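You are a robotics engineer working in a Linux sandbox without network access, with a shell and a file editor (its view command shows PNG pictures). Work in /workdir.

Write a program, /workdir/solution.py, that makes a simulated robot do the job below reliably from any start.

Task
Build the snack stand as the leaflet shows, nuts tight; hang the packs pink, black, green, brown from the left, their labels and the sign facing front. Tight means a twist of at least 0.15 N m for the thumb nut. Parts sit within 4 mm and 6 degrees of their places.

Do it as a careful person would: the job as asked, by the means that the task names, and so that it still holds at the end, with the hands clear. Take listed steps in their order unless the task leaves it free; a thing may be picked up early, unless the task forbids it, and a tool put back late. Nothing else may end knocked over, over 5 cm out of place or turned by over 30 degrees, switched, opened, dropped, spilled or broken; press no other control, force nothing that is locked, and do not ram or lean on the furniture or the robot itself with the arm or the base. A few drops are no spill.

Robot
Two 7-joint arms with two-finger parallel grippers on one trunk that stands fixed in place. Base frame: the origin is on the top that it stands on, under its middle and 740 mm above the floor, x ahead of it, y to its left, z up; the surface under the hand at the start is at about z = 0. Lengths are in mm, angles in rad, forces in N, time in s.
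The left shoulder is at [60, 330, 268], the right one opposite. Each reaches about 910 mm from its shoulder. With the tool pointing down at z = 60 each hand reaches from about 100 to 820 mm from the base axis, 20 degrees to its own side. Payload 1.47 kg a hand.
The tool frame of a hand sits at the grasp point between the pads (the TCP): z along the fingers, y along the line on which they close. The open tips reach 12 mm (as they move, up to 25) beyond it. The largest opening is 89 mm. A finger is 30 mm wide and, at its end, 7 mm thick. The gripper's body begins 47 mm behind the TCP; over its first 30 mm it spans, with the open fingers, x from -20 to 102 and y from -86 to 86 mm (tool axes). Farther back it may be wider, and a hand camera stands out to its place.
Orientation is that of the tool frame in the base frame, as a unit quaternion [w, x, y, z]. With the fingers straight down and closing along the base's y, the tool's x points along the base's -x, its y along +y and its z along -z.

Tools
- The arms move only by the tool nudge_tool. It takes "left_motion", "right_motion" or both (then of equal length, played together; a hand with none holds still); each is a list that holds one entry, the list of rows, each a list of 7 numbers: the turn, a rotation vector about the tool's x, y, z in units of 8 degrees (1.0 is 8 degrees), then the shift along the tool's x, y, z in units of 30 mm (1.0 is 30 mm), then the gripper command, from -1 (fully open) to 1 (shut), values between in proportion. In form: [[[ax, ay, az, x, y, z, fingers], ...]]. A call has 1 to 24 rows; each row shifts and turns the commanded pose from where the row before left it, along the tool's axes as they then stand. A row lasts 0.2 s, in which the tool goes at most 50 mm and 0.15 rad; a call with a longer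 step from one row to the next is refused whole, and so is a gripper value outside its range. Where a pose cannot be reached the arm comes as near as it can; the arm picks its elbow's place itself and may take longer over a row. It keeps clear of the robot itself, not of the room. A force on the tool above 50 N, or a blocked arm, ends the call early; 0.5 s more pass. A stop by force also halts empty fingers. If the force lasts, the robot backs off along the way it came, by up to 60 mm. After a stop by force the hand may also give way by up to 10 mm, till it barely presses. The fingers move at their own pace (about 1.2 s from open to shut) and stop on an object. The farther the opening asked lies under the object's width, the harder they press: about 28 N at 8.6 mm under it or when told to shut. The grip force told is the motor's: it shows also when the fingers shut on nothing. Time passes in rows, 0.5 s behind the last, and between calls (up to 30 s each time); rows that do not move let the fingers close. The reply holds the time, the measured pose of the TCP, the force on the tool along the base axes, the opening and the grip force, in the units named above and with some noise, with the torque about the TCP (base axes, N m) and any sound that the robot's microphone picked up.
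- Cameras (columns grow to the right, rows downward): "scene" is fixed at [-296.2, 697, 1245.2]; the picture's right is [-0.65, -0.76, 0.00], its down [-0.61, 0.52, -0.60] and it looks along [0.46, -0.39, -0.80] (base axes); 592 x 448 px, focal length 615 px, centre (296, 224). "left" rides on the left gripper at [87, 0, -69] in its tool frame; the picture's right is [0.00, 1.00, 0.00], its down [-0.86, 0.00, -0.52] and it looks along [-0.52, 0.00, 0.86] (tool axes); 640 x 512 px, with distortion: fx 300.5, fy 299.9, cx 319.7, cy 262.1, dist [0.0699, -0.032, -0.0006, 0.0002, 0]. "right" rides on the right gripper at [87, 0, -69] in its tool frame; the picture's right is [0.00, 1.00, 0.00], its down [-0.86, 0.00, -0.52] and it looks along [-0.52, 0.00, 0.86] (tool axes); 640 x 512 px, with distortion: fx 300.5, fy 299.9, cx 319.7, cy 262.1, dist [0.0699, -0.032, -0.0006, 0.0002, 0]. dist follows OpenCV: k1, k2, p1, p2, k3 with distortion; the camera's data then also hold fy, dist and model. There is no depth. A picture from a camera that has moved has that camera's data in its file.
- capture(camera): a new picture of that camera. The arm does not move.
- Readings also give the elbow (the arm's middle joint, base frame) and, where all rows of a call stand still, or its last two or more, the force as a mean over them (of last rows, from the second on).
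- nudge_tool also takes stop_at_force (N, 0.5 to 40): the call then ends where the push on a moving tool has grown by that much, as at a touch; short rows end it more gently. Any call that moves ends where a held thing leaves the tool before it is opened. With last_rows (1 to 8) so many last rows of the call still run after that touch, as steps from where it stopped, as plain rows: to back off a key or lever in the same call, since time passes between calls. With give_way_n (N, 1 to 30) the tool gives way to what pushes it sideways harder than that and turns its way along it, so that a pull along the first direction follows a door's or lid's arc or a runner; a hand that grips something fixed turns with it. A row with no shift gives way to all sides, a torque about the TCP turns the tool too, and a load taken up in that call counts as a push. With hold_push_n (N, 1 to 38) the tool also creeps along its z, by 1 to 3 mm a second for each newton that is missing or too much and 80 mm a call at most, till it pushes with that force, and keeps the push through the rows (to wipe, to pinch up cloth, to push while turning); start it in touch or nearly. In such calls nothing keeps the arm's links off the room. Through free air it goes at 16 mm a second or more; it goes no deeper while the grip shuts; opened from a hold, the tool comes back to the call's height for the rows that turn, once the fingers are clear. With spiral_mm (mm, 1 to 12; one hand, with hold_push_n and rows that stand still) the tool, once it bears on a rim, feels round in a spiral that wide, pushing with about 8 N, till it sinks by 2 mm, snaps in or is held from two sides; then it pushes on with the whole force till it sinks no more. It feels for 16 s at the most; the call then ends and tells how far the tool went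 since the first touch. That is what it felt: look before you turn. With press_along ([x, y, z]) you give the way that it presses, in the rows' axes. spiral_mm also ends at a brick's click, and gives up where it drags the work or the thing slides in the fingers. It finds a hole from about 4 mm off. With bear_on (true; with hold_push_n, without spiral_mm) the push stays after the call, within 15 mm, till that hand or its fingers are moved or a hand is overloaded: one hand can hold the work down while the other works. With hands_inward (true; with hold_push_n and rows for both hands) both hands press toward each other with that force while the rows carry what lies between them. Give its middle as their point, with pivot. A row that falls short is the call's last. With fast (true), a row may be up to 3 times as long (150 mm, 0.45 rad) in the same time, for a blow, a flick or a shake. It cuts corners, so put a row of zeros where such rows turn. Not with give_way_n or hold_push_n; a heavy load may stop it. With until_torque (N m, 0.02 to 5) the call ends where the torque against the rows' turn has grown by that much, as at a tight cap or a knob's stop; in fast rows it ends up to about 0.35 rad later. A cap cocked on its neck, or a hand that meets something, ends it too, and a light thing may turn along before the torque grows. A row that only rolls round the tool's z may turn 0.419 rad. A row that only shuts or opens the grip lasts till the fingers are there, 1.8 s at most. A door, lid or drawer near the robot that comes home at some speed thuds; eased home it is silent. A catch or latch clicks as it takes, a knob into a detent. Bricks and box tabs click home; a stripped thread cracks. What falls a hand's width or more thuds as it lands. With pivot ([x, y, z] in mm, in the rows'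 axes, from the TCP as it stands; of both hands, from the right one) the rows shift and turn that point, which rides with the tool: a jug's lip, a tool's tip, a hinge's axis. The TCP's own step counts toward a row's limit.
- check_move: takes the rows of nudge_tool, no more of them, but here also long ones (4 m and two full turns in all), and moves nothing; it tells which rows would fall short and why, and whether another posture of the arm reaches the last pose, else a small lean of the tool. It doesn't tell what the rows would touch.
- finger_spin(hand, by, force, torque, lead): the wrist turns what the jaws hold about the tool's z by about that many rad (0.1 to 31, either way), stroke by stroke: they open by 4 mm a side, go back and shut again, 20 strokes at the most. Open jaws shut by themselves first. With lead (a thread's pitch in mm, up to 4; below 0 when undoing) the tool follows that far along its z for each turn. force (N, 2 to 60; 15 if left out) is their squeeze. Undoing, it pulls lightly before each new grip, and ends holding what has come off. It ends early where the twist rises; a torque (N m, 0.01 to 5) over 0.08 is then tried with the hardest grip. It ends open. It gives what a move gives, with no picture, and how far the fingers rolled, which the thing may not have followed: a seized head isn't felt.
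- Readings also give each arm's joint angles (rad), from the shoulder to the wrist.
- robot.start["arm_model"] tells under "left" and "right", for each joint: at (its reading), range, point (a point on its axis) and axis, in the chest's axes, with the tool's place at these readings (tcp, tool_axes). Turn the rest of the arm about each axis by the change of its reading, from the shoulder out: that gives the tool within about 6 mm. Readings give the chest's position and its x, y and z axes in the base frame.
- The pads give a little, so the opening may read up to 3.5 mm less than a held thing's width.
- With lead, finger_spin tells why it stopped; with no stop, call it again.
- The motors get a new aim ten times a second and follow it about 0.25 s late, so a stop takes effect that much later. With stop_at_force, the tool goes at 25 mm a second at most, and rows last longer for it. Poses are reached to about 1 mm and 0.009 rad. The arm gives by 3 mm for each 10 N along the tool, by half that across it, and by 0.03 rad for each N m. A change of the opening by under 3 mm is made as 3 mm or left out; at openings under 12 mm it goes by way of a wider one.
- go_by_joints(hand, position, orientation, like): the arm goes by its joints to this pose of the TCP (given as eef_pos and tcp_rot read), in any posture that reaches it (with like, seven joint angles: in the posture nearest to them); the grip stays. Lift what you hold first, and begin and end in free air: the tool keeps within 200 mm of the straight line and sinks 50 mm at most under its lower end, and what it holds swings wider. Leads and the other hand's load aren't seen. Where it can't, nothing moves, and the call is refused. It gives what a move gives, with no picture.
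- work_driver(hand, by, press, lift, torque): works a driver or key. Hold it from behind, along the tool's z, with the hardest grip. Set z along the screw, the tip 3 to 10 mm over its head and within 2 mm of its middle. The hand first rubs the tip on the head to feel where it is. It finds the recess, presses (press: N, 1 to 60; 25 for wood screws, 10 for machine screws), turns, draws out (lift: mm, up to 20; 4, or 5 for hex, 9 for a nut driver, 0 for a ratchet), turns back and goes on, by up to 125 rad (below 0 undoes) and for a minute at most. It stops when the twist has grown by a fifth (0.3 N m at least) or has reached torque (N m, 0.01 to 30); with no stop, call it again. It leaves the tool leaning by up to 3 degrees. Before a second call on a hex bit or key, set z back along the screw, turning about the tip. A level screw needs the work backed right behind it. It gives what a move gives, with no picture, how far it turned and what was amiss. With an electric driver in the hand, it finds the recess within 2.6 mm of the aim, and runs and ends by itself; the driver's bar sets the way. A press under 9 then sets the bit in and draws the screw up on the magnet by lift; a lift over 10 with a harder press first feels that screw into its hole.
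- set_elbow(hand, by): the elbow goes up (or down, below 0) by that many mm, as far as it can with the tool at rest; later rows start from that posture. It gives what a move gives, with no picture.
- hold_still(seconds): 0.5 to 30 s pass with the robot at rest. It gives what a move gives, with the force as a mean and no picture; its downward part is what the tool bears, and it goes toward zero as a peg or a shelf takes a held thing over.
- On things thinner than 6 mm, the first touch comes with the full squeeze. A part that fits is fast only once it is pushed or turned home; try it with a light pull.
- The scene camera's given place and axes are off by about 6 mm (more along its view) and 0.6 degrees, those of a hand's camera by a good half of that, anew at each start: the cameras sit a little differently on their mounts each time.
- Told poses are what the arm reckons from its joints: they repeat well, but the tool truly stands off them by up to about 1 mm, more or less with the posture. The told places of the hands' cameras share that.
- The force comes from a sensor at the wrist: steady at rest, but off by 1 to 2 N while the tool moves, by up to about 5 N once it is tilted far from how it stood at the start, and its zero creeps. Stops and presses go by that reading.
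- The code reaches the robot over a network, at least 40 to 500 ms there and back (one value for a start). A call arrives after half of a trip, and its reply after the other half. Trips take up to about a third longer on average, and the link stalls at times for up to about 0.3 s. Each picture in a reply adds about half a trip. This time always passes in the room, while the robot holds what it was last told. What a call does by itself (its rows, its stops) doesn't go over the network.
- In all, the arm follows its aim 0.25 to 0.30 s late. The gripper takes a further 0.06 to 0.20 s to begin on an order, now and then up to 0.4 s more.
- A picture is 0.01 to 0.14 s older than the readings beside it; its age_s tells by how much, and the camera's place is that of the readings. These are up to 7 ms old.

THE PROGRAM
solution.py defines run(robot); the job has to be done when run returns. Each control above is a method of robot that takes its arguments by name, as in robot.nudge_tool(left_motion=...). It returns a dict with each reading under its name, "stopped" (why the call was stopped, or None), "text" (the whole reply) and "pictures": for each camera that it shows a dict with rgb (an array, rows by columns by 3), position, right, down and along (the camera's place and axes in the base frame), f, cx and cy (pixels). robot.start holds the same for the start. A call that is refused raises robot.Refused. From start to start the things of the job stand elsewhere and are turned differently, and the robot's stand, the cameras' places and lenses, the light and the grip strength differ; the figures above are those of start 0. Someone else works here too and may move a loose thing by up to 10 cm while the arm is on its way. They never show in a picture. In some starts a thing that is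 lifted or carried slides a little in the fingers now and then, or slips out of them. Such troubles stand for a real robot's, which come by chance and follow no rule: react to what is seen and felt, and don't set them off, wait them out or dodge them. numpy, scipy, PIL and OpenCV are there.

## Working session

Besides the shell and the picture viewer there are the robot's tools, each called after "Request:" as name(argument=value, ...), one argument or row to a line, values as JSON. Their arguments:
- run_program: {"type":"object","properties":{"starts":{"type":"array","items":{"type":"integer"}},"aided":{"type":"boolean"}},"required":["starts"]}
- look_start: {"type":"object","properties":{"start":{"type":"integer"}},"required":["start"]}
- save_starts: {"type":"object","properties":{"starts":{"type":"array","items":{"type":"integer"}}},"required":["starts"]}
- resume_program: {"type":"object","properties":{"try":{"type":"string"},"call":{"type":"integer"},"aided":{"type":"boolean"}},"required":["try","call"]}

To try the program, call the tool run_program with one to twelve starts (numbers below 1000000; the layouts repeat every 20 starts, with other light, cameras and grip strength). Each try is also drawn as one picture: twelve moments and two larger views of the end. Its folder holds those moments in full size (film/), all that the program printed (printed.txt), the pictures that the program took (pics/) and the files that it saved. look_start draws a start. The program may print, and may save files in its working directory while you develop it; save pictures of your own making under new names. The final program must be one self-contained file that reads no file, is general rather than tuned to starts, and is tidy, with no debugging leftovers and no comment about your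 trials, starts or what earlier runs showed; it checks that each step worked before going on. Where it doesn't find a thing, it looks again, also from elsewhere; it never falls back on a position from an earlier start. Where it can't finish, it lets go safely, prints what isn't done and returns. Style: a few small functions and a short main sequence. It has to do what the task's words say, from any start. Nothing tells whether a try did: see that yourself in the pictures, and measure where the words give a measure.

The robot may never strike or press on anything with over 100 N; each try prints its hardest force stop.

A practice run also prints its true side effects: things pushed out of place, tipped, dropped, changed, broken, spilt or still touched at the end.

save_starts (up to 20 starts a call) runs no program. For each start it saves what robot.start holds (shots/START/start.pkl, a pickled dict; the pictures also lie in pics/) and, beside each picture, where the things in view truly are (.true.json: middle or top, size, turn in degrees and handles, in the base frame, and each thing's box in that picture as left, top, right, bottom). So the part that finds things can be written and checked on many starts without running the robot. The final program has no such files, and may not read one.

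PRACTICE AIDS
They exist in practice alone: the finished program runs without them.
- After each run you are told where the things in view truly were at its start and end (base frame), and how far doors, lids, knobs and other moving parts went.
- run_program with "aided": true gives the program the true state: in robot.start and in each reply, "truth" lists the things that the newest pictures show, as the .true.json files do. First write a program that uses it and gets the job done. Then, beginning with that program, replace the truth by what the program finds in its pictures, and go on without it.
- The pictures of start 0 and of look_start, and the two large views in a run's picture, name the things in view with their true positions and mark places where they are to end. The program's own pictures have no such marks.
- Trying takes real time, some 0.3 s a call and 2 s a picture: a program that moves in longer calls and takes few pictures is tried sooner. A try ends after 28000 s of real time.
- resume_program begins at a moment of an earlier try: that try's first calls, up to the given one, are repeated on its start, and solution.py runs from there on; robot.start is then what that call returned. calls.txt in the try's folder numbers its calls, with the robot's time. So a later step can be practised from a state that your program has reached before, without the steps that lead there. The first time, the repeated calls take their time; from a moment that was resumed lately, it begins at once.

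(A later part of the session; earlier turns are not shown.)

```bash
cd /workdir && cat src/h_hands.py
```

```text
# ---------------------------------------------------------------- taking, carrying and letting go

IN_HAND = np.array([1.5, 0.4, 1.5, 1.0, 3, 1.0])
SPARE = 10.0


def grasp_at(point, width, yaw=0.0, pitch=0.0):
    """The tool pose that has the middle of its fingertips at the point, when the jaws are that far apart."""
    return pointing(point, yaw, pitch) @ shift(z=-tip_reach(width))


def pinches(height, face, width, yaws, pitches, spared=()):
    """Ways to pinch a part about a height on its z, by a face (half width, half height): cost, width and the tool's pose."""
    patch = np.array(list(itertools.product(np.linspace(-face[0], face[0], 9), [0], np.linspace(-face[1], face[1], 9))))
    found = []
    for pitch, aside, depth in itertools.product(pitches, range(-12, 13, 3), np.arange(-4.5, 10, 1.5)):
        pad = pointing((0, 0, 0), 0, pitch) @ shift(aside, 0, depth)
        x, _, z = apply(inv(pad), patch).T
        share = np.mean((np.abs(x) < 14) & (z < 0))
        if share > 0.25 and all(abs(x) > 19 or z > 3 for x, _, z in (apply(inv(pad), (0, 0, up - height)) for up in spared)):
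            tool = pad @ shift(z=-tip_reach(width))
            found += [(1 / share + abs(aside) / 10, width, flat(height * Z, yaw) @ tool) for yaw in yaws]
    return found


def leaning(tools):
    """For each tool pose, a cost for its lean; infinite where that is too much."""
    lean = np.degrees(np.arccos(np.clip(-tools[:, 2, 2], -1, 1)))
    return np.where((lean < 57) & (np.abs(tools[:, 2, 1]) < 0.55), lean / 12, np.inf)


def crowding(arm, part, tools, widths):
    """For each tool pose at a part, a cost for its lean and the open hand's lack of room; infinite where it won't do."""
    others, costs = [thing for thing in arm.room if thing is not part and thing.name != "clutter"], leaning(tools)
    hands = {width: hand_balls(width + SPARE) for width in set(widths)}
    balls = np.array([placed(tool, hands[width]) for tool, width in zip(tools, widths)])
    costs[apart(balls, np.vstack([arm.chain.column, arm.other.chain.column])) < 4] = np.inf
    for height in (-0.5, 5, 12, 25, 45, 70):
        left = np.isfinite(costs)
        if left.any():
            gaps = clearance(others, balls[left] + (0, 0, height, 0)).min(1)
            costs[left] += np.where(gaps > 0.9, 0.1 * np.maximum(0, 5 - gaps) ** 2 * (height > 0), np.inf)
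    return costs


def approach(pose):
    """The poses by which a hand comes to a grasp: high over it, just short of it, and there."""
    return shift(z=max(45, 98 - pose[2, 3])) @ pose, shift(z=25) @ pose, pose


def plan_grasp(arm, part, goals, skew=0.0, rise=0.0, lead=np.eye(4), grasps=()):
    """A good grasp with which the arm can bring the part to one of the goals: the grasp, its width and that goal.

    With skew the hand comes turned by so many degrees, and the jaws set the part square.
    The part has to rise by so much as it is taken, and the lead, a pose in the goal's frame, has to be in reach too."""
    def reaches(tool, rise=0.0):
        key, (high, *rest) = tuple(np.round(tool[:3] / (0.1, 0.1, 0.1, 60)).flat), approach(tool)
        if key not in hopeless and not len(arm.choices(high, rest + [shift(z=rise) @ tool], 0.06)):
            hopeless.add(key)
        return key not in hopeless

    costs, widths, grasps = map(np.array, zip(*grasps or part.grasps))
    tools, hopeless = part.rest @ grasps @ turn(Z, skew), set()
    misses = sum(norm(((tools - missed) / (1, 1, 1, 30)).reshape(-1, 16)) < 1 for missed in part.misses)
    costs += 6 * misses
    usable = np.isfinite(leaning(tools) + np.min([leaning(goal @ grasps) for goal in goals], 0)) & (misses < 2)
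    order = np.flatnonzero(usable)[np.argsort((costs + leaning(tools))[usable])]
    for batch in (order[first:first + 300] for first in range(0, len(order), 300)):
        totals = costs[batch] + crowding(arm, part, tools[batch], widths[batch])
        for k in filter(lambda k: reaches(tools[k], rise), batch[np.argsort(totals)[:np.isfinite(totals).sum()]]):
            ends = crowding(arm, part, np.array(goals) @ grasps[k], [widths[k]] * len(goals))
            for j in np.argsort(ends, kind="stable")[:np.isfinite(ends).sum()]:
                if reaches(goals[j] @ grasps[k]) and reaches(goals[j] @ lead @ grasps[k]):
                    return grasps[k], widths[k], goals[j]
    return None


def take(part, grasps, width, opening, slack, later=(), leeway=2.0):
    """Grips the part with each of these hands at its grasp (in the part's frame), after a last look from above.

    The jaws may come to rest by that leeway under the width."""
    part.rest, seen = part.pose, {}
    for arm, grasp in grasps.items():
        arm.grip(opening)
        high, *rest = approach(part.rest @ grasp)
        if not arm.travel(high, rest + [part.rest @ change @ grasp for change in later]):
            part.misses.append(rest[-1])
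            raise Failed(f"the {arm.side} hand can't reach the {part.name}")
    for arm, grasp in grasps.items():
        part.check([arm.capture()], slack, frame(part.rest[:3, :3].T, part.core))
        seen[arm] = approach(part.rest @ grasp)
    if not any(move({arm: poses[k] for arm, poses in seen.items()}, step, stop_at_force=6) for k, step in ((1, 5), (2, 3))):
        play({arm: [(arm.aim, 0)] for arm in grasps})
        if all(-leeway < arm.width - width < 2 for arm in grasps):
            part.origin = part.origin if part.grips else part.rest
            for arm, grasp in grasps.items():
                part.grips[arm], arm.narrowest = inv(grasp), width - leeway
            return
        play({arm: [(arm.aim, opening)] for arm in grasps})
    part.misses += [poses[2] for poses in seen.values()]
    move({arm: poses[0] for arm, poses in seen.items()}, 12)
    raise Failed(f"the {part.name} was missed")


def carry(part, goal, step=20.0, **options):
    """Moves the hands that hold the part so that it goes straight to the goal."""
    start, part.fitted = part.pose, False
    count = max(stages(arm.aim, goal @ inv(start) @ arm.aim, step, step / 5) for arm in part.grips)
    return play({arm: [(pose @ inv(start) @ arm.aim, arm.asked) for pose in between(start, goal, count)]
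                 for arm in part.grips}, **options)


def bring(part, goals, *then):
    """Takes a part in one hand through free air to the first goal that works; the moves after it are in its frame."""
    (arm, grip), = part.grips.items()
    if not any(arm.travel(goal @ inv(grip), [goal @ change @ inv(grip) for change in then], upright=True) for goal in goals):
        raise Failed(f"there is no free way for the {part.name}")


def actual(part, arm=None):
    """Where a held part is, by the measured place of (one of) its hands."""
    arm = arm or next(iter(part.grips))
    return arm.here @ part.grips[arm]


def regard(arm, part, pictures=None):
    """Measures how the part sits in the hand, also where it has slid. Gives the pictures."""
    pictures, about, held = pictures or [arm.capture()], inv(part.grips[arm]), actual(part, arm)
    pose, score = fit(part, held, pictures, IN_HAND, about, (5, 3, 2, 2))
    note(part.name, "in hand", pose, score, untwist(inv(held @ about) @ pose @ about))
    if score < 0.7:
        slid = [held @ about @ twist((x, 0, z, 0, angle, 0)) @ inv(about) for x in (-5, 0, 5)
                for z in range(-4, part.slide + 1, 4) for angle in range(-part.slide, part.slide + 1, 12)]
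        near, fair = fit(part, held, pictures, 2 * IN_HAND, about)
        far, best = best_fit(part, slid, pictures, 2 * IN_HAND, about)
        note(part.name, "slid?", far, fair, best, untwist(inv(held @ about) @ far @ about))
        if max(fair, best) > score + 0.15:
            pose = far if best > fair + 0.08 else near
    part.grips[arm] = inv(arm.here) @ pose
    return pictures


def regard_together(part):
    """Measures a long part in two hands; where these disagree, from the pose that suits both. Gives each hand's pictures."""
    held, views = actual(part), {arm: regard(arm, part) for arm in part.grips}
    if norm(np.subtract(*(actual(part, arm)[:3, 3] for arm in views))) > 7:
        pose, _ = best_fit(part, dither(held, 0, 8, 9), sum(views.values(), []), (2, 5, 0.5, 0.3, 2, 1))
        note(part.name, "together", pose, _)
        for arm, pictures in views.items():
            part.grips[arm] = inv(arm.here) @ pose
            regard(arm, part, pictures)
    return views


def lower(part, goal, force):
    """Lowers a held part to the goal, or till it bears with that force. Tells how far over the goal it then is."""
    end = shift(z=-0.55 * force) @ goal
    carry(part, end, np.clip(norm((end - part.pose)[:3, 3]) / 23, 1, 5), stop_at_force=force)
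    return actual(part)[2, 3] - goal[2, 3]


def feel_height(part, rest):
    """Lowers a part onto something where it would have that pose at rest. The touch tells how deep it sits in the hand."""
    (arm, _), = part.grips.items()
    error = lower(part, shift(z=-4) @ rest, 3) - 4
    note("felt", error)
    part.grips[arm] = inv(arm.here) @ shift(z=-error) @ actual(part)


def enter(part, goals, depth):
    """Tries one goal after the other, each that deep in an opening, till the part goes in. Gives the one that worked."""
    for goal in goals:
        carry(part, shift(z=max(depth + 2, (part.pose - goal)[2, 3])) @ goal)
        left = lower(part, goal, 3.5)
        note("enter", left)
        if left < depth / 2:
            return goal
        carry(part, shift(z=3) @ part.pose)
    raise Failed(f"the {part.name} doesn't go in")


def press_home(part, seat, force):
    left = lower(part, seat, force)
    note("home", left)
    if abs(left) > 4.5:
        raise Failed(f"the {part.name} doesn't go home")


def dither(goal, x, y, count=13):
    """Poses to try in turn: the goal, then others by steps of x and y along its axes."""
    steps = itertools.product(range(-4, 5) if x else [0], range(-4, 5) if y else [0])
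    return [goal @ shift(i * x, j * y) for i, j in sorted(steps, key=norm)[:count]]


def let_go(part, opening, away=60.0):
    """Opens the hands that hold the part, raises them and tells which they are."""
    hands, part.rest, part.grips = list(part.grips), actual(part), {}
    for arm in hands:
        arm.narrowest = -np.inf
    play({arm: [(arm.aim, opening)] for arm in hands})
    move({arm: shift(z=away) @ arm.aim for arm in hands}, 12)
    return hands


def verify(part, seat, arms, slack, limits=(3, 3, 3, 6, 6, 6)):
    """Checks that pictures show the part at its seat, if need be from other sides. Seen near it, it counts as fitted."""
    for attempt in range(3):
        part.rest, part.fitted, yaws = seat, False, np.array(AROUND) + 30 * attempt
        pictures = look(arms[0], part.middle, 280, 45, yaws) if attempt else [arm.capture() for arm in arms]
        with contextlib.suppress(Failed):
            part.check(pictures, slack)
            part.fitted = True
            if (np.abs(untwist(inv(seat) @ part.rest)) < limits).all():
                return
    raise Failed(f"the {part.name} doesn't sit as it should")
```

```bash
cd /workdir && cat src/j_small.py
```

```text
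# ---------------------------------------------------------------- nuts and hooks

TIGHT = 0.2  # N m: the twist that is asked for, with a margin for the sensor


def settle(job, part):
    """Sets a small part down on what lies right under it: pictures tell its height less well than its place."""
    gaps = []
    for ground in (job.walls, job.board, job.base):
        points, (low, high) = apply(inv(ground.rest) @ part.rest, part.balls()[:, None, :3]), ground.bounds.swapaxes(0, 1)
        gaps += list((points - high)[((points > low) & (points < high))[..., :2].all(-1), 2])
    part.rest = shift(z=-min((gap for gap in gaps if abs(gap) < 3.8), default=0)) @ part.rest


def sightings(job, loose, pictures, near, reach):
    """The scores and poses at which the pictures show small parts like the loose ones, within that reach of a place."""
    model, seeds, found = loose[0], [], []
    starts = [[part.rest] for part in loose if part.rest is not None and norm(part.middle - near) < reach]
    for spot in model.spots(pictures) + model.spots(pictures, 0.3):
        if norm(spot[:2, 3] - near[:2]) < reach and all(norm(spot[:3, 3] - seed) > 7 for seed in seeds):
            seeds.append(spot[:3, 3])
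            levels = [0] + [top - 2 for ground, top in ((job.base, 22), (job.board, 30))
                            if ground.distance(seeds[-1] + top * Z) < 8]
            starts.append([shift(z=level) @ spot @ way for level in levels for way in model.ways])
    for pose, score in (best_fit(model, guesses, pictures, model.slack) for guesses in starts):
        if model in job.nuts:  # shadows have their outline too
            score *= min(1, 0.5 + painted(model, pose, pictures))
        depth, across, _ = apply(inv(job.leaflet.rest) @ pose, model.core)
        if score > 0.2 and -8 < apply(pose, model.core)[2] < 70 and (depth < -12 or abs(across) > 215):
            found.append((score, pose))
    return found


def round_up(job, pictures, near=np.zeros(3), reach=np.inf):
    """Gives the loose nuts and hooks, the likeliest first, the places at which the pictures show them within that reach."""
    def rank(entry):
        middle = apply(entry[1], kind[0].core)
        letdowns = sum(norm(middle - place) < 15 for place in job.letdowns)
        return job.board.distance(middle, 999.0) / 2000 + letdowns / 4 - entry[0]

    for kind in (job.nuts, job.hooks):
        loose = [part for part in kind if not part.fitted]
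        found = sightings(job, loose, pictures, near, reach + 15) if loose else []
        found += [(min(part.score, 0.5), part.rest) for part in loose
                  if part.rest is not None and norm(part.middle - near) > reach]
        found.sort(key=lambda entry: -entry[0])
        middles = [apply(pose, kind[0].core) for _, pose in found]
        found = [(score, pose) for k, (score, pose) in enumerate(found)
                 if all(norm(middles[k] - other) > (13 if score >= 0.5 else 22) for other in middles[:k])]
        for part, (part.score, part.rest) in zip(loose, sorted(found, key=rank) + 4 * [(0.0, None)]):
            if part.rest is not None:
                settle(job, part)
                note("round up", part.name, part.middle.round(), part.rest, part.score)


def inspect(job, kind):
    """Looks at the likeliest loose part of a kind from close by, or for it anew. Gives those that it could measure."""
    first = next(part for part in kind if not part.fitted)
    for attempt in range(6):
        if first.rest is not None:
            near = first.middle
            round_up(job, look(job.left, near, yaws=np.array(AROUND) + 25 * attempt, count=3), near, 60)
            if measured := [part for part in kind if not part.fitted and part.score > 0.55]:
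                return measured
            job.letdowns.append(near)
        if first.rest is None or attempt % 2:
            round_up(job, overview(job.left, 40 * attempt) + (overview(job.right, 40 * attempt) if attempt else []))
    raise Failed(f"a {first.name} is not to be found")


def offer(part, goal):
    """Carries a part to just beside its goal, where the camera sees both. Gives the picture."""
    (arm, grip), = part.grips.items()
    poses = approach(goal @ inv(grip))
    if not any(arm.travel(frame(at=-aside * unit(poses[0][:3, 0] * (1, 1, 0))) @ poses[0], poses) for aside in (25, 12, 0)):
        raise Failed(f"there is no free way for the {part.name}")
    return regard(arm, part)


def plan_fetch(job, arm, measured, seats, lies):
    """One of the measured parts and a plan for it: to a seat, else onto the posts' block, to be taken anew from there."""
    small = job.nuts + job.hooks + [job.walls]
    for skew, aim, part in itertools.product((0, 7, -7, 14, -14), ("seat", "upright", "lying", "as it is"), measured):
        stops = [job.board.rest @ shift(z=30) @ lie for lie in lies]
        stops = [stop for stop in stops if clearance(small, placed(stop, part.balls()), [part]).min() > 3]
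        if part in job.nuts:
            lying = [stop for stop in stops if abs(stop[2, 2]) < 0.1]
            lies_so = any(norm((stop - part.rest)[:3, 3]) < 8 for stop in lying)
        else:
            lying, lies_so = [stop for stop in stops if stop[1, 2] > 0.8], part.middle[2] > 33 and part.rest[1, 2] > 0.7
        goals = {"seat": seats if skew == 0 else [], "upright": [stop for stop in stops if stop[2, 2] > 0.9],
                 "lying": [] if lies_so else lying,
                 "as it is": [stop for stop in stops if part.fitted and stop[:3, 2] @ part.rest[:3, 2] > 0.9]}[aim]
        if goals and (plan := plan_grasp(arm, part, goals, skew, rise=70)):
            return part, aim, skew, plan
    return None


def plan_snatch(job, arm, measured, *_):
    """The like for a grip from any side, with the jaws round all that lies between them: it leads onto the block."""
    for part in measured:
        points, middle, grasps = part.balls()[:, :3], inv(part.rest) @ flat(part.middle), []
        for side in (middle @ turn(Z, yaw) for yaw in range(0, 360, 15)):
            x, y, z = apply(inv(side), points).T
            low, high = np.sort(y[np.abs(x) < 25])[[0, -1]]
            grasps += [(cost + (high - low) / 5, high - low, side @ shift(y=(low + high) / 2) @ tool)
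                       for cost, _, tool in SNATCHES]
        stops = [job.board.rest @ flat((30 - z.min()) * Z, yaw) @ inv(middle) for yaw in range(0, 360, 30)]
        stops.sort(key=lambda stop: stop[1, 0] - stop[0, 0] / 2 - 4 * abs(stop[1, 2]))  # the handiest for the next grasp
        if plan := plan_grasp(arm, part, stops[:4], rise=70, grasps=grasps):
            return part, "anyhow", 0, plan
    return None


def choose(job, measured, seats, lies):
    """The hand that is to take one of the measured parts, and its plan. The left hand and a proper grasp come first."""
    for planner, arm in itertools.product((plan_fetch, plan_snatch), job.arms):
        park(arm.other)
        arm.grip(measured[0].grasps[0][1] + SPARE)
        if found := planner(job, arm, measured, seats, lies):
            note("plan", arm.side, *found[1:3], found[3][1], found[0].rest @ found[3][0], found[3][2] @ found[3][0])
            return arm, *found
    job.letdowns += [part.middle for part in measured]
    raise Failed(f"there is no room to grasp a {measured[0].name}")


def fetch(job, part, kind, seats, lies):
    """Takes a part that sits amiss, or a loose one of its kind, so that it can go to one of the seats: then its goal.

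    A nut's faces look alike, so one that was set down on the way keeps the pose that it was given."""
    for stops in range(5):
        park(job.right)
        measured = [part] if part.fitted or stops and kind is job.nuts else inspect(job, kind)
        arm, chosen, aim, skew, (grasp, width, part.goal) = choose(job, measured, seats, lies)
        part.rest, chosen.rest = chosen.rest, part.rest
        take(part, {arm: grasp @ turn(Z, skew)}, width, width + SPARE, (2, 2, 0.1, 1, 1, 3),
             leeway=width - 10 if aim == "anyhow" else 2)
        part.grips[arm] = inv(grasp)
        carry(part, shift(z=24) @ part.pose, 4)
        carry(part, shift(z=46) @ part.pose, 30)
        if aim == "seat":
            return
        offer(part, part.goal)
        carry(part, shift(z=15) @ part.goal)
        lower(part, part.goal, 2.5)
        let_go(part, width + SPARE)
        part.rest = part.goal
    raise Failed(f"the {part.name} can't be turned as needed")


def set_nut(job, nut, hole):
    """Sets a nut on the stud in a hole of the rail, down to the thread. One that sinks past that is upside down."""
    if nut.fitted and nut.middle[2] < job.rail.rest[2, 3] + 17:
        nut.rest = flat(nut.middle - 6 * Z) @ OVERTURNED
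    if not nut.grips:
        fetch(job, nut, job.nuts, [job.rail.rest @ hole @ flat(14 * Z, yaw) for yaw in range(0, 360, 20)], NUT_LIES)
    pictures = offer(nut, nut.goal)
    job.rail.check(pictures, STANDING)
    post, _ = fit(Thing("post", [("any", [STUD])]), job.rail.rest @ hole @ shift(z=-172), pictures,
                  (0.5, 0.5, 0.1, 0.01, 0.01, 0.01), reaches=(4, 2.5, 2), spacing=1.5)
    seat = enter(nut, dither(flat(apply(post, (0, 0, 186)), yaw_of(nut.goal)), 0.9, 0.9), 9)
    verify(nut, seat, let_go(nut, 36), (1, 1, 3, 2, 2, 0.1))


def run_down(arm):
    """Turns the nut in the hand down in short strokes, for the rail leaves little room, and gives the twist reached.

    Each stroke presses down, so that the loose post doesn't turn along."""
    def tool(angle, press=0.0):
        return shift(z=-press) @ start @ turn(Z, angle)

    def reach_back(angle):
        arm.grip(33)
        arm.move(tool(angle))

    start, most = arm.aim, 0.0
    stroke = [(tool(-23), 0), (tool(-23, 4), 0), (tool(0, 4), 0), (tool(23, 4), 0),
              (tool(23), 0), (tool(23), 33), (tool(0), 33), (tool(-23), 33)]
    reach_back(-23)
    for _ in range(25):
        if play({arm: 3 * stroke}, until_torque=0.12):
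            reach_back(-23)
            zero = arm.torque[2]
            play({arm: stroke[:2]})
            for angle in range(-19, 23, 4):
                arm.move(tool(angle, 4))
                if (most := max(most, arm.torque[2] - zero)) > 1.4 * TIGHT:
                    break
            arm.move(shift(z=4) @ arm.aim)
            if most > TIGHT:
                break
            reach_back(-23)
    reach_back(0)
    return most


def tighten(job, nut, hole):
    plate = job.rail.rest @ hole @ shift(z=8)
    arm = job.left if plate[1, 3] > job.rail.rest[1, 3] else job.right
    park(arm.other)
    grasp = grasp_at(np.r_[nut.rest[:2, 3], plate[2, 3] + 5], 26, yaw_of(plate) - 90 * np.sign(hole[1, 3]))
    take(nut, {arm: inv(nut.rest) @ grasp}, 25.6, 36, (2, 2, 0.3, 0.1, 0.1, 0.1), [turn(Z, 23), turn(Z, -23)])
    nut.grips = {}
    most = run_down(arm)
    note("twist", most)
    arm.narrowest = -np.inf
    arm.move(shift(z=60) @ arm.aim, 12)
    verify(nut, flat(np.r_[nut.rest[:2, 3], plate[2, 3]]), [arm], (1.5, 1.5, 3, 1, 1, 0.1))
    if most <= TIGHT:
        raise Failed("a nut doesn't get tight")


def set_hook(job, hook, notch):
    """Sets a hook astride the rail beside its notch, then into the notch."""
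    if not hook.grips:
        fetch(job, hook, job.hooks, [job.rail.rest @ notch], HOOK_LIES)
    job.rail.check(offer(hook, job.rail.rest @ notch), STANDING)
    beside = shift(0, -7 * np.sign(notch[1, 3]), 6)
    astride = enter(hook, dither(job.rail.rest @ notch @ beside @ shift(z=4), 1, 0, 7), 15) @ shift(z=-4)
    feel_height(hook, astride)
    carry(hook, shift(z=3) @ hook.pose)
    enter(hook, [goal for y in (0, 0.5) for goal in dither(astride @ inv(beside) @ shift(y=y), 0, 1, 7)], 6)
    verify(hook, job.rail.rest @ notch, let_go(hook, 24), (1.5, 2, 2, 3, 3, 3), (3, 3, 3, 6, 8, 8))


# ---------------------------------------------------------------- packs

HOVERING = np.array([-84, 0, 59])
THREADING = ((-62, 0, 14), (-50, 0, 14), (-39, 0, 8), (-25.5, 0, 8))
HANGING = np.array([-25.5, 0, 2.7])


def watch(job, pack, hook):
    """Measures a pack in the right hand and its hook with the left hand's camera, from behind the stand if it gets there."""
    yaws = np.array((-150, -135, 180, -120) if job.right.aim[1, 3] < pack.pose[1, 3] else (165, 180, -165, -150, -135))
    behind = yaws if job.rail.rest[0, 0] > 0 else 180 - yaws
    job.left.grip(14)
    pictures = regard(job.right, pack, look(job.left, pack.pose[:3, 3], 290, 55, np.r_[behind, 180 - behind], 1))
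    with contextlib.suppress(Failed):  # from the front, the pack hides the hook
        hook.check(pictures, (2, 1, 0.5, 1, 2, 3))


def plan_rescue(job, pack):
    """A plan to stand a lying pack in the tray or on the bare table about it, else to lay it there in better reach."""
    around = [spot[:3, 3] for spot in dither(flat(np.r_[apply(pack.rest, -60 * Z)[:2], 132.5]), 70, 70, 13)]
    places = job.slots + [place for place in around if norm(place - job.slots).min() > 95 and place[0] > 150]
    upright = [flat(place, yaw) for yaw in sorted(range(-180, 180, 30), key=abs) for place in places]
    lying = [flat(place - 115 * Z, yaw) @ turn(Y, 82) @ inv(POUCH) @ way
             for yaw in (90, 60, 120, 30, 0) for place in places for way in BOTH_WAYS]
    others = [thing for thing in job.room if thing not in (job.walls, job.clutter)]
    for goals in (upright, lying):
        goals = [goal for goal in goals if clearance(others, placed(goal, pack.balls()), [pack]).min() > 8]
        if goals and (plan := plan_grasp(job.right, pack, goals, rise=80, grasps=POUCH_GRASPS)):
            note("stand up", pack.rest @ plan[0], plan[2], plan[2] @ plan[0])
            return plan
    raise Failed(f"there is no room to stand the {pack.name} up")


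def stand_up(job, pack):
    """Takes a lying pack by the sides of its soft pouch, as deep as the fingers get, and sets it down as planned."""
    arm = job.right
    if not pack.grips:
        grasp, _, pack.goal = plan_rescue(job, pack)
        high, *_, there = approach(pack.rest @ grasp)
        pack.misses.append(there)
        arm.grip(89)
        if not arm.travel(high, [there, shift(z=80) @ there]):
            raise Failed(f"the right hand can't reach the {pack.name}")
        arm.move(there, 3, stop_at_force=4)
        pack.origin, pack.grips[arm], arm.narrowest = pack.rest, inv(arm.here) @ pack.rest, 8
        play({arm: 2 * [(arm.aim, 0)]})
        carry(pack, shift(z=80) @ pack.pose, 10)
    above = shift(z=70) @ pack.goal
    bring(pack, [above], *(inv(above) @ shift(z=up) @ pack.goal for up in (0, 125)))
    lower(pack, shift(z=-10) @ pack.goal, 3)
    let_go(pack, 89, 125)
    pack.rest = pack.goal
    park(arm)
    survey(job)


def set_pack(job, pack, hook, notch):
    """The right hand threads a pack on a hook, unless it hangs there already."""
    def at(point):
        return frame(job.rail.rest[:3, :3], apply(hook.rest, point))

    arm, hook.rest = job.right, job.rail.rest @ notch
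    for _ in range(2):
        if (pack.origin if pack.grips else pack.rest)[2, 2] < 0.7:
            stand_up(job, pack)
    if not pack.grips and norm((pack.rest - at(HANGING))[:3, 3]) > 25:
        park(job.left)
        if not (plan := plan_grasp(arm, pack, [at(HANGING)], rise=165, lead=frame(at=HOVERING - HANGING - 45 * Z))):
            raise Failed(f"there is no room to grasp the {pack.name}")
        take(pack, {arm: plan[0]}, 3.0, 20, (3, 1, 0.3, 0.3, 1, 3), [shift(z=165)])
        carry(pack, shift(z=165) @ pack.pose, 10)
    if pack.grips:
        park(job.left)
        bring(pack, [at(HOVERING)], *(frame(at=point - HOVERING) for point in (THREADING[0], HANGING)))
        carry(pack, at(THREADING[0]), 5, stop_at_force=3)
        watch(job, pack, hook)
        carry(pack, at(THREADING[0]))
        if any(carry(pack, at(point), 2, stop_at_force=3) for point in THREADING[1:]) \
                or lower(pack, at(HANGING - 8 * Z), 3) < 2:
            for point in (*THREADING[::-1], HOVERING):
                carry(pack, at(point))
            raise Failed(f"the {pack.name} missed its hook")
        let_go(pack, 14)
    verify(pack, at(HANGING), [job.left], (6, 2, 2, 4, 4, 6), (15, 6, 5, 12, 12, 25))
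```

```bash
cd /workdir && cat src/c_world.py src/f_parts.py src/k_main.py
```

```text
# ---------------------------------------------------------------- solids and clearance

class Solid:
    """A convex body: its corners, the planes of its faces and its edges."""

    def __init__(self, corners):
        self.corners = np.array(corners, float)
        hull = ConvexHull(self.corners)
        planes, face = np.unique(hull.equations.round(4), axis=0, return_inverse=True)
        pairs = [(i, j) for i, others in enumerate(hull.neighbors) for j in others if face[i] < face[j]]
        self.normals, self.offsets = planes[:, :3], planes[:, 3]
        self.edges = self.corners[[np.intersect1d(*hull.simplices[[i, j]]) for i, j in pairs]]
        self.edge_faces, self.middle = face[np.array(pairs)], self.corners.mean(0)
        self.radius = norm(self.corners - self.middle).max()

    def entry(self, eye, points):
        """How far along the way from the eye to each point the ray enters the body (1: at the point; inf: never)."""
        height, rate = self.normals @ eye + self.offsets, (points - eye) @ self.normals.T
        crossing = -height / np.where(np.abs(rate) < 1e-9, 1e-9, rate)
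        enter, leave = np.where(rate < 0, crossing, 0).max(1), np.where(rate >= 0, crossing, np.inf).min(1)
        return np.where(enter < leave, enter, np.inf)

    def outline(self, eye, spacing):
        """Points about so far apart on the body's outline as the eye sees it, and the outward direction at each."""
        front = (self.normals @ eye + self.offsets > 0)[self.edge_faces]
        edges = self.edges[front[:, 0] != front[:, 1]]
        way = edges[:, 1] - edges[:, 0]
        ends = np.r_[0, np.cumsum(norm(np.cross(way, unit(edges.mean(1) - eye))))]
        count = max(10, int(ends[-1] / spacing))
        index, part = np.divmod(np.interp((np.arange(count) + 0.5) * ends[-1] / count, ends, np.arange(len(ends))), 1)
        index = index.astype(int)
        points = edges[index, 0] + way[index] * part[:, None]
        outward = unit(np.cross(way[index], points - eye))
        return points, outward * np.sign(((points - self.middle) * outward).sum(1, keepdims=True))


def box(x0, x1, y0, y1, z0, z1):
    return Solid(list(itertools.product((x0, x1), (y0, y1), (z0, z1))))


def rod(start, end, radius, sides=20):
    axis = unit(np.subtract(end, start))
    across = unit(np.cross(axis, X if abs(axis[0]) < 0.7 else Y))
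    angles = np.linspace(0, 2 * np.pi, sides, endpoint=False)[:, None]
    ring = radius * (np.cos(angles) * across + np.sin(angles) * np.cross(axis, across))
    return Solid(np.vstack([ring + start, ring + end]))


def lid(solid):
    """The top of a box."""
    low, high = solid.corners.min(0), solid.corners.max(0)
    return box(low[0], high[0], low[1], high[1], high[2], high[2] + 0.1)


def disc(x, y, z, radius):
    return rod((x, y, z - 0.1), (x, y, z), radius)


def joined(*solids):
    return Solid(np.vstack([solid.corners for solid in solids]))


def mirrored(*solids, flip=(1, -1, 1)):
    return [*solids] + [Solid(solid.corners * flip) for solid in solids]


def finger_solids(opening):
    """The fingers, their links and the gripper's body, in the tool frame."""
    gap, tip = opening / 2, tip_reach(opening)
    root = box(-15, 15, gap + 3, gap + 20, tip - 52, tip - 39)
    return [box(-38, 38, -60, 60, -150, -66)] + mirrored(
        box(-16, 16, gap, gap + 7, tip - 39, tip), box(-11, 11, gap + 7, gap + 13.5, tip - 50, tip - 13),
        joined(root, box(-15, 15, gap + 12, gap + 34, tip - 69, tip - 55)), joined(root, box(-15, 15, 12, 44, -90, -70)))


def hand_balls(opening):
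    """The gripper and its camera as balls (x, y, z, radius) in the tool frame."""
    gap, tip = opening / 2, tip_reach(opening)
    swing = np.arcsin((gap - 8.9) / 55)
    side = [(x, gap + y, tip - z, 1.0) for x in (-15, -7.5, 0, 7.5, 15) for y in (1, 6) for z in (1, 7, 14, 24, 37)]
    side += [(x, gap + 9.5, tip - z, 4.0) for x in (-7, 7) for z in (16, 26, 36)]
    side += [(x, gap + y, tip - z, 9.0) for x in (-8, 8) for y, z in ((12, 46), (19, 54), (26, 62))]
    side += [(0, 35 + length * np.sin(swing + lead), length * np.cos(swing + lead) - 92, 7.0)
             for length, lead in ((51, 0.2), (51, 0.42), (39, 0.42))]
    side += [(x, y, -59, 13.0) for x in (-9, 21) for y in (14, 40)]
    side += [(5, 25, -85, 30.0), (2, 18, -120, 38.0), (93, 4, -80, 21.0), (-44, 10, -92, 17.0), (-44, 10, -110, 17.0)]
    middle = [(0, 0, -150, 46.0), (68, 0, -100, 12.0), (50, 0, -115, 12.0)]
    return np.array(side + [(x, -y, z, r) for x, y, z, r in side] + middle)


def placed(pose, balls):
    return np.c_[apply(pose, balls[:, :3]), balls[:, 3]]


def solids_of(shape):
    return [solid for _, solids in shape for solid in solids]


class Thing:
    """Something in the room: its shape (paints with their solids) and where it rests, or else how hands hold it."""

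    def __init__(self, name, shape, pose=None):
        self.name, self.shape, self.rest, self.grips, self.fitted = name, shape, pose, {}, False
        self.solids = solids_of(shape)
        self.bounds = np.array([(solid.corners.min(0), solid.corners.max(0)) for solid in self.solids])

    @property
    def pose(self):
        return next((arm.aim @ grip for arm, grip in self.grips.items()), self.rest)

    def balls(self):
        """Points (radius 0) spread through its solids' boxes."""
        return np.array([point for low, high in self.bounds for point in itertools.product(
            *(np.linspace(a, b, int((b - a) / 14) + 2) for a, b in zip(low, high)), [0.0])])

    def distance(self, points, reach=110.0):
        """How far the points lie from its solids' boxes, up to the reach."""
        local = (self.pose[:3, :3].T @ (points.reshape(-1, 3) - self.pose[:3, 3]).T).astype(np.float32)
        low, high = self.bounds.astype(np.float32).transpose(1, 2, 0)[..., None]
        near = ((local > low.min(1) - reach) & (local < high.max(1) + reach)).all(0)
        local, gaps = np.compress(near, local, 1)[:, None], np.full(len(near), reach)
        outside = np.maximum(low - local, local - high)
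        gaps[near] = (np.sqrt((np.maximum(outside, 0) ** 2).sum(0)) + np.minimum(outside.max(0), 0)).min(0)
        return gaps.reshape(points.shape[:-1])


def clearance(room, balls, ignore=()):
    """The gap between each ball and the nearest of the things that rest in the room."""
    return np.min([thing.distance(balls[..., :3]) for thing in room
                   if thing.rest is not None and not thing.grips and thing not in ignore], 0) - balls[..., 3]


def apart(sets, balls):
    """The least gap between each of some sets of balls and the other balls."""
    gaps = (cdist(sets[..., :3].reshape(-1, 3), balls[:, :3]) - balls[:, 3]).min(1)
    return (gaps.reshape(len(sets), -1) - sets[..., 3]).min(1)


# ---------------------------------------------------------------- arm kinematics

WRIST = 12


def stages(start, end, step, angle=7.0):
    """How many steps of at most so many mm and degrees lead from start to end."""
    change = untwist(inv(start) @ end)
    return int(max(1, np.ceil(norm(change[:3]) / step), np.ceil(norm(change[3:]) / angle)))


def between(start, end, count):
    """So many poses along the straight way from start (left out) to end."""
    spin, way = untwist(inv(start) @ end)[3:], end[:3, 3] - start[:3, 3]
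    return [frame(at=way * k / count) @ start @ twist(np.r_[0, 0, 0, spin * k / count]) for k in range(1, count + 1)]


class Chain:
    """The joints of one arm. All methods work on many postures at once."""

    def __init__(self, model, chest):
        self.zero, self.limits = np.array(model["at"]), np.array(model["range"])
        self.limits[3] += (0.8, -0.06)  # a stretched or a fully folded elbow would swing out sideways
        self.points, self.axes = apply(chest, model["point"]), unit(np.array(model["axis"]) @ chest[:3, :3].T)
        left, _, right = np.linalg.svd(np.array(model["tool_axes"]).T)
        self.tool = chest @ frame(left @ right, model["tcp"])
        self.column = np.array([(*self.points[0][:2], z, 84 if z < 100 else 77) for z in range(0, 271, 30)])

    def forward(self, joints):
        """The tool's poses and the joints' points and axes."""
        rot, at, points, axes = np.tile(np.eye(3), (len(joints), 1, 1)), np.zeros((len(joints), 3)), [], []
        for point, axis, angles in zip(self.points, self.axes, (joints - self.zero).T[..., None, None]):
            points.append(rot @ point + at)
            axes.append(rot @ axis)
            cross = np.cross(np.eye(3), axis)
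            rot = rot @ (np.eye(3) + np.sin(angles) * cross + (1 - np.cos(angles)) * (cross @ cross))
            at = points[-1] - rot @ point
        poses = np.tile(np.eye(4), (len(joints), 1, 1))
        poses[:, :3, :3], poses[:, :3, 3] = rot, at
        return poses @ self.tool, np.stack(points, 1), np.stack(axes, 1)

    def solve(self, pose, joints, steps=8, weights=np.ones(7)):
        """The postures nearest to these that reach the pose, and which of them got there."""
        joints = np.array(joints, float)
        for _ in range(steps):
            tools, points, axes = self.forward(joints)
            error = np.c_[(pose[:3, 3] - tools[:, :3, 3]) / 300,
                          Rotation.from_matrix(pose[:3, :3] @ tools[:, :3, :3].transpose(0, 2, 1)).as_rotvec()]
            if np.abs(error).max() < 2e-3:
                break
            slope = np.concatenate([np.cross(axes, tools[:, None, :3, 3] - points) / 300, axes], 2) * weights[:, None]
            change = (slope @ np.linalg.solve(slope.transpose(0, 2, 1) @ slope + 1e-3 * np.eye(6), error[..., None]))
            joints += change[..., 0] * weights / np.maximum(1, np.abs(change).max(1) / 0.5)
        return joints, np.abs(error).max(1) < 4e-3

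    def slack(self, joints):
        return np.minimum(joints - self.limits[:, 0], self.limits[:, 1] - joints).min(-1)

    def postures(self, pose):
        """Different postures for one pose, within the joints' ranges."""
        way = pose[:3, 3] - 150 * pose[:3, 2] - self.points[0]
        heading = np.arctan2(way[1], way[0]) * np.sign(self.axes[0, 2])
        seeds = [(heading + swing, -0.3, -swing, 2.1, wrist, 1.3, 0)
                 for swing in (0, -0.25, 0.25, -0.5, 0.5, -0.8, 0.8, -1.1, 1.1) for wrist in (0, -1.2, 1.2)]
        joints, reached = self.solve(pose, seeds, 30, np.array([0.15, 1, 1, 1, 1, 1, 1]))
        joints[:, ::2] = np.radians(wrap(np.degrees(joints[:, ::2])))
        joints = joints[reached & (self.slack(joints) > 0.03) & (np.abs(joints[:, 4]) < 2.2) & (joints[:, 5] > 0)]
        return joints[np.unique(np.round(joints / 0.15), axis=0, return_index=True)[1]]

    def balls(self, joints, hand):
        """Balls for the shoulder's housing (first), the links, the wrist (from WRIST on) and the hand."""
        tools, points, axes = self.forward(joints)
        shoulder, top, elbow, wrist, flange = (points[:, k] for k in (1, 2, 3, 4, 6))
        root = wrist + axes[:, 4] * ((elbow - wrist) * axes[:, 4]).sum(1, keepdims=True)
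        outward = np.sign(self.points[0, 1]) * axes
        links = [(shoulder - 75 * outward[:, 1], 58)]
        links += [(shoulder + (top - shoulder) * part, 58) for part in (0.35, 0.65, 0.9)]
        links += [(elbow, 68), (elbow + 65 * outward[:, 3], 56)]
        links += [((elbow + root) / 2 + (wrist - root) * 0.17 + 88 * outward[:, 3], 42)]
        links += [(root + (wrist - root) * part + aside * outward[:, joint], radius) for part, joint, aside, radius in (
            (0.32, 3, 72, 48), (0.31, 3, 0, 52), (0.55, 3, 0, 46), (0.76, 5, 35, 44), (0.97, 5, 52, 42))]
        links += [(wrist, 58), (flange - 80 * tools[:, :3, 2], 50), (flange - 30 * tools[:, :3, 2], 44)]
        arm = np.stack([np.c_[centre, np.full(len(joints), radius)] for centre, radius in links], 1)
        centres = np.einsum("nij,kj->nki", tools[:, :3, :3], hand[:, :3]) + tools[:, None, :3, 3]
        return np.concatenate([arm, np.dstack([centres, np.tile(hand[:, 3], (len(joints), 1))])], 1)


# ---------------------------------------------------------------- the parts (x to the back, y to the left, z up)

SOCKETS = [shift(22.5, y, 36) for y in (190, -190)]
HOLES = [shift(0, y, 0) for y in (190, -190)]
NOTCHES = [shift(0, y, 2.7) for y in (129, 43, -43, -129)]
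SLOT = shift(20.55, 0, 8)
POST_STANDS = [shift(0, y, 4) for y in (32, -32)]

SOCKET = [("any", [disc(0, 0, 0, 13)]), ("dark", [disc(0, 0, 0.1, 8.1)])]
BASE = [("teak", [box(-55, 55, -215, 215, 0, 22)]), ("dark", mirrored(disc(22.5, 190, 36, 8.1)))]
BOARD = [("pine", [box(-246, 21, -65, 65, 0, 4), box(-21, 21, -65, 65, 4, 30), box(-67, -61, -60, 60, 4, 30),
                   box(-142, -136, -60, 60, 4, 30)])]
STUD = joined(rod((0, 0, 172), (0, 0, 190.5), 3), disc(0, 0, 193, 2.1))
POST = [("any", [rod((0, 0, 0), (0, 0, 172), 8), STUD]), ("any", [disc(0, 0, 172.1, 8)])]
RAIL_BLOCKS = [box(-2.9, 2.9, -34, 34, 0, 28)] + mirrored(
    box(-2.9, 2.9, 52, 120, 0, 28), box(-2.9, 2.9, 138, 170, 0, 28), box(-13.8, 13.8, 170, 205.8, 0, 8),
    box(15.4, 25.7, 148, 166, 0, 30), box(2.9, 15.4, 148, 166, 0, 8))
RAIL = [("white", [box(-2.9, 2.9, -170, 170, 0, 22), *RAIL_BLOCKS]), ("light", [lid(block) for block in RAIL_BLOCKS]),
        ("dark", mirrored(disc(0, 190, 8.1, 3.4)))]
SIGN = [("orange", [box(-2, 2, -161, 161, 0, 90)])]
NUT = [("dark", [rod((0, 0, 0), (0, 0, 12), 12.8)]), ("black", [disc(0, 0, 12.1, 3), disc(0, 0, -0.1, 3)])]
OVERTURNED = shift(z=12) @ turn(X, 180)
CHEEK = joined(box(3.7, 7.3, -8.3, 8.3, 3, 19.3), box(5.6, 7.3, -8.3, 8.3, 0, 19.3))
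PRONG = [rod((-7.3, 0, 7.9), (-41, 0, 7.9), 1.4, 10), rod((-41, 0, 7.9), (-50, 0, 14.2), 1.4, 10)]
HOOK = [("red", [box(-7.3, 7.3, -8.3, 8.3, 19.3, 30.6)] + mirrored(CHEEK, flip=(-1, 1, 1))), ("any", PRONG)]
POUCH = shift(z=-95)
LEAFLET = [("white", [box(0, 3, -210, 210, 0, 297)])]
WALLS = [(None, [box(-200, 900, -900, 900, -100, 0), box(680, 900, -900, 900, 0, 1200), box(430, 900, -900, 900, 730, 1200),
                 box(-65, 60, -55, 55, 0, 130), box(-60, 40, -35, 35, 0, 800), box(-80, 160, -70, 70, 760, 1100)])]


def pack_shape(paint):
    """A pack, from the middle of the hole in its header."""
    return [(paint, [box(-1.5, 1.5, -37.7, 37.7, -21, 11.5)]), ("any", [rod((-0.1, 0, 0), (0.1, 0, 0), 6.7)]),
            (None, [joined(box(-1, 1, -37, 37, -133, -23), box(-17, 17, -30, 30, -125, -60))])]


# ---------------------------------------------------------------- the main sequence

def draw_back(arm):
    """Frees a hand that has no proper hold. What is still caught in its fingers is first lowered till it bears."""
    if arm.asked == 0:
        if arm.width > 1.5:
            arm.move(shift(z=min(0, 30 - arm.aim[2, 3])) @ arm.aim, 4, stop_at_force=3)
        arm.narrowest = -np.inf
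        arm.grip(max(14, arm.width + SPARE))
    if arm.aim[2, 3] < 400:
        arm.move(shift(z=60) @ arm.aim, 5, stop_at_force=10)


def put_back(part):
    """Takes a held part back to where it came from."""
    if len(part.grips) > 1 and part.origin[:3, 0] @ part.pose[:3, 0] < 0:
        part.origin = part.origin @ turn(Z, 180)
    above = shift(z=60) @ part.origin
    if len(part.grips) > 1:
        carry(part, shift(z=max(0, (part.pose - above)[2, 3])) @ above)
    else:
        bring(part, [above], inv(above) @ part.origin)
    for arm in part.grips:
        regard(arm, part)
    carry(part, above)
    with contextlib.suppress(Failed):
        enter(part, dither(part.origin, 1, 0, 7), 7)
    lower(part, part.origin, 3)
    let_go(part, max(14, max(arm.width for arm in part.grips) + SPARE))


def recover(job, part, keep):
    """After a mishap: backs the hands off and, unless the part stays in hand, looks where things are now."""
    for arm in job.arms:
        if arm not in part.grips:
            draw_back(arm)
    if part.grips:
        carry(part, shift(z=45) @ part.pose, 4, stop_at_force=12)
    if part.grips and not keep:
        put_back(part)
    if not part.grips:
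        park(*job.arms)
        survey(job)


def persist(job, step, part, *arguments):
    """Does a step, and tries it again after a mishap."""
    for attempt in range(8):
        try:
            if attempt:
                recover(job, part, keep=attempt % 3 > 0)
            elif not job.surveys:
                survey(job)
            return step(job, part, *arguments)
        except job.troubles as trouble:
            print(f"{part.name}: {trouble}")
    raise Failed(f"the {part.name} could not be fitted")


def steps(job):
    yield from ((set_post, post, socket) for post, socket in zip(job.posts, SOCKETS))
    yield set_rail, job.rail
    yield from ((set_nut, nut, hole) for nut, hole in zip(job.nuts, HOLES))
    yield from ((tighten, nut, hole) for nut, hole in zip(job.nuts, HOLES))
    yield from ((set_hook, hook, notch) for hook, notch in zip(job.hooks, NOTCHES))
    yield from ((set_pack, *trio) for trio in zip(job.packs, job.hooks, NOTCHES))
    yield set_sign, job.sign


def withdraw(job):
    """Sets down what a hand still holds, and takes the hands away."""
    for part in (part for part in job.parts if part.grips):
        with contextlib.suppress(*job.troubles):
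            put_back(part)
    for arm in job.arms:
        with contextlib.suppress(*job.troubles):
            draw_back(arm)
            park(arm)


def run(robot):
    job = Job(robot)
    to_do = list(steps(job))
    try:
        while to_do:
            persist(job, *to_do[0])
            del to_do[0]
    except Exception as trouble:
        print(f"Stopped: {trouble}. Not done:", ", ".join(f"{step.__name__} ({part.name})" for step, part, *_ in to_do))
    withdraw(job)
```

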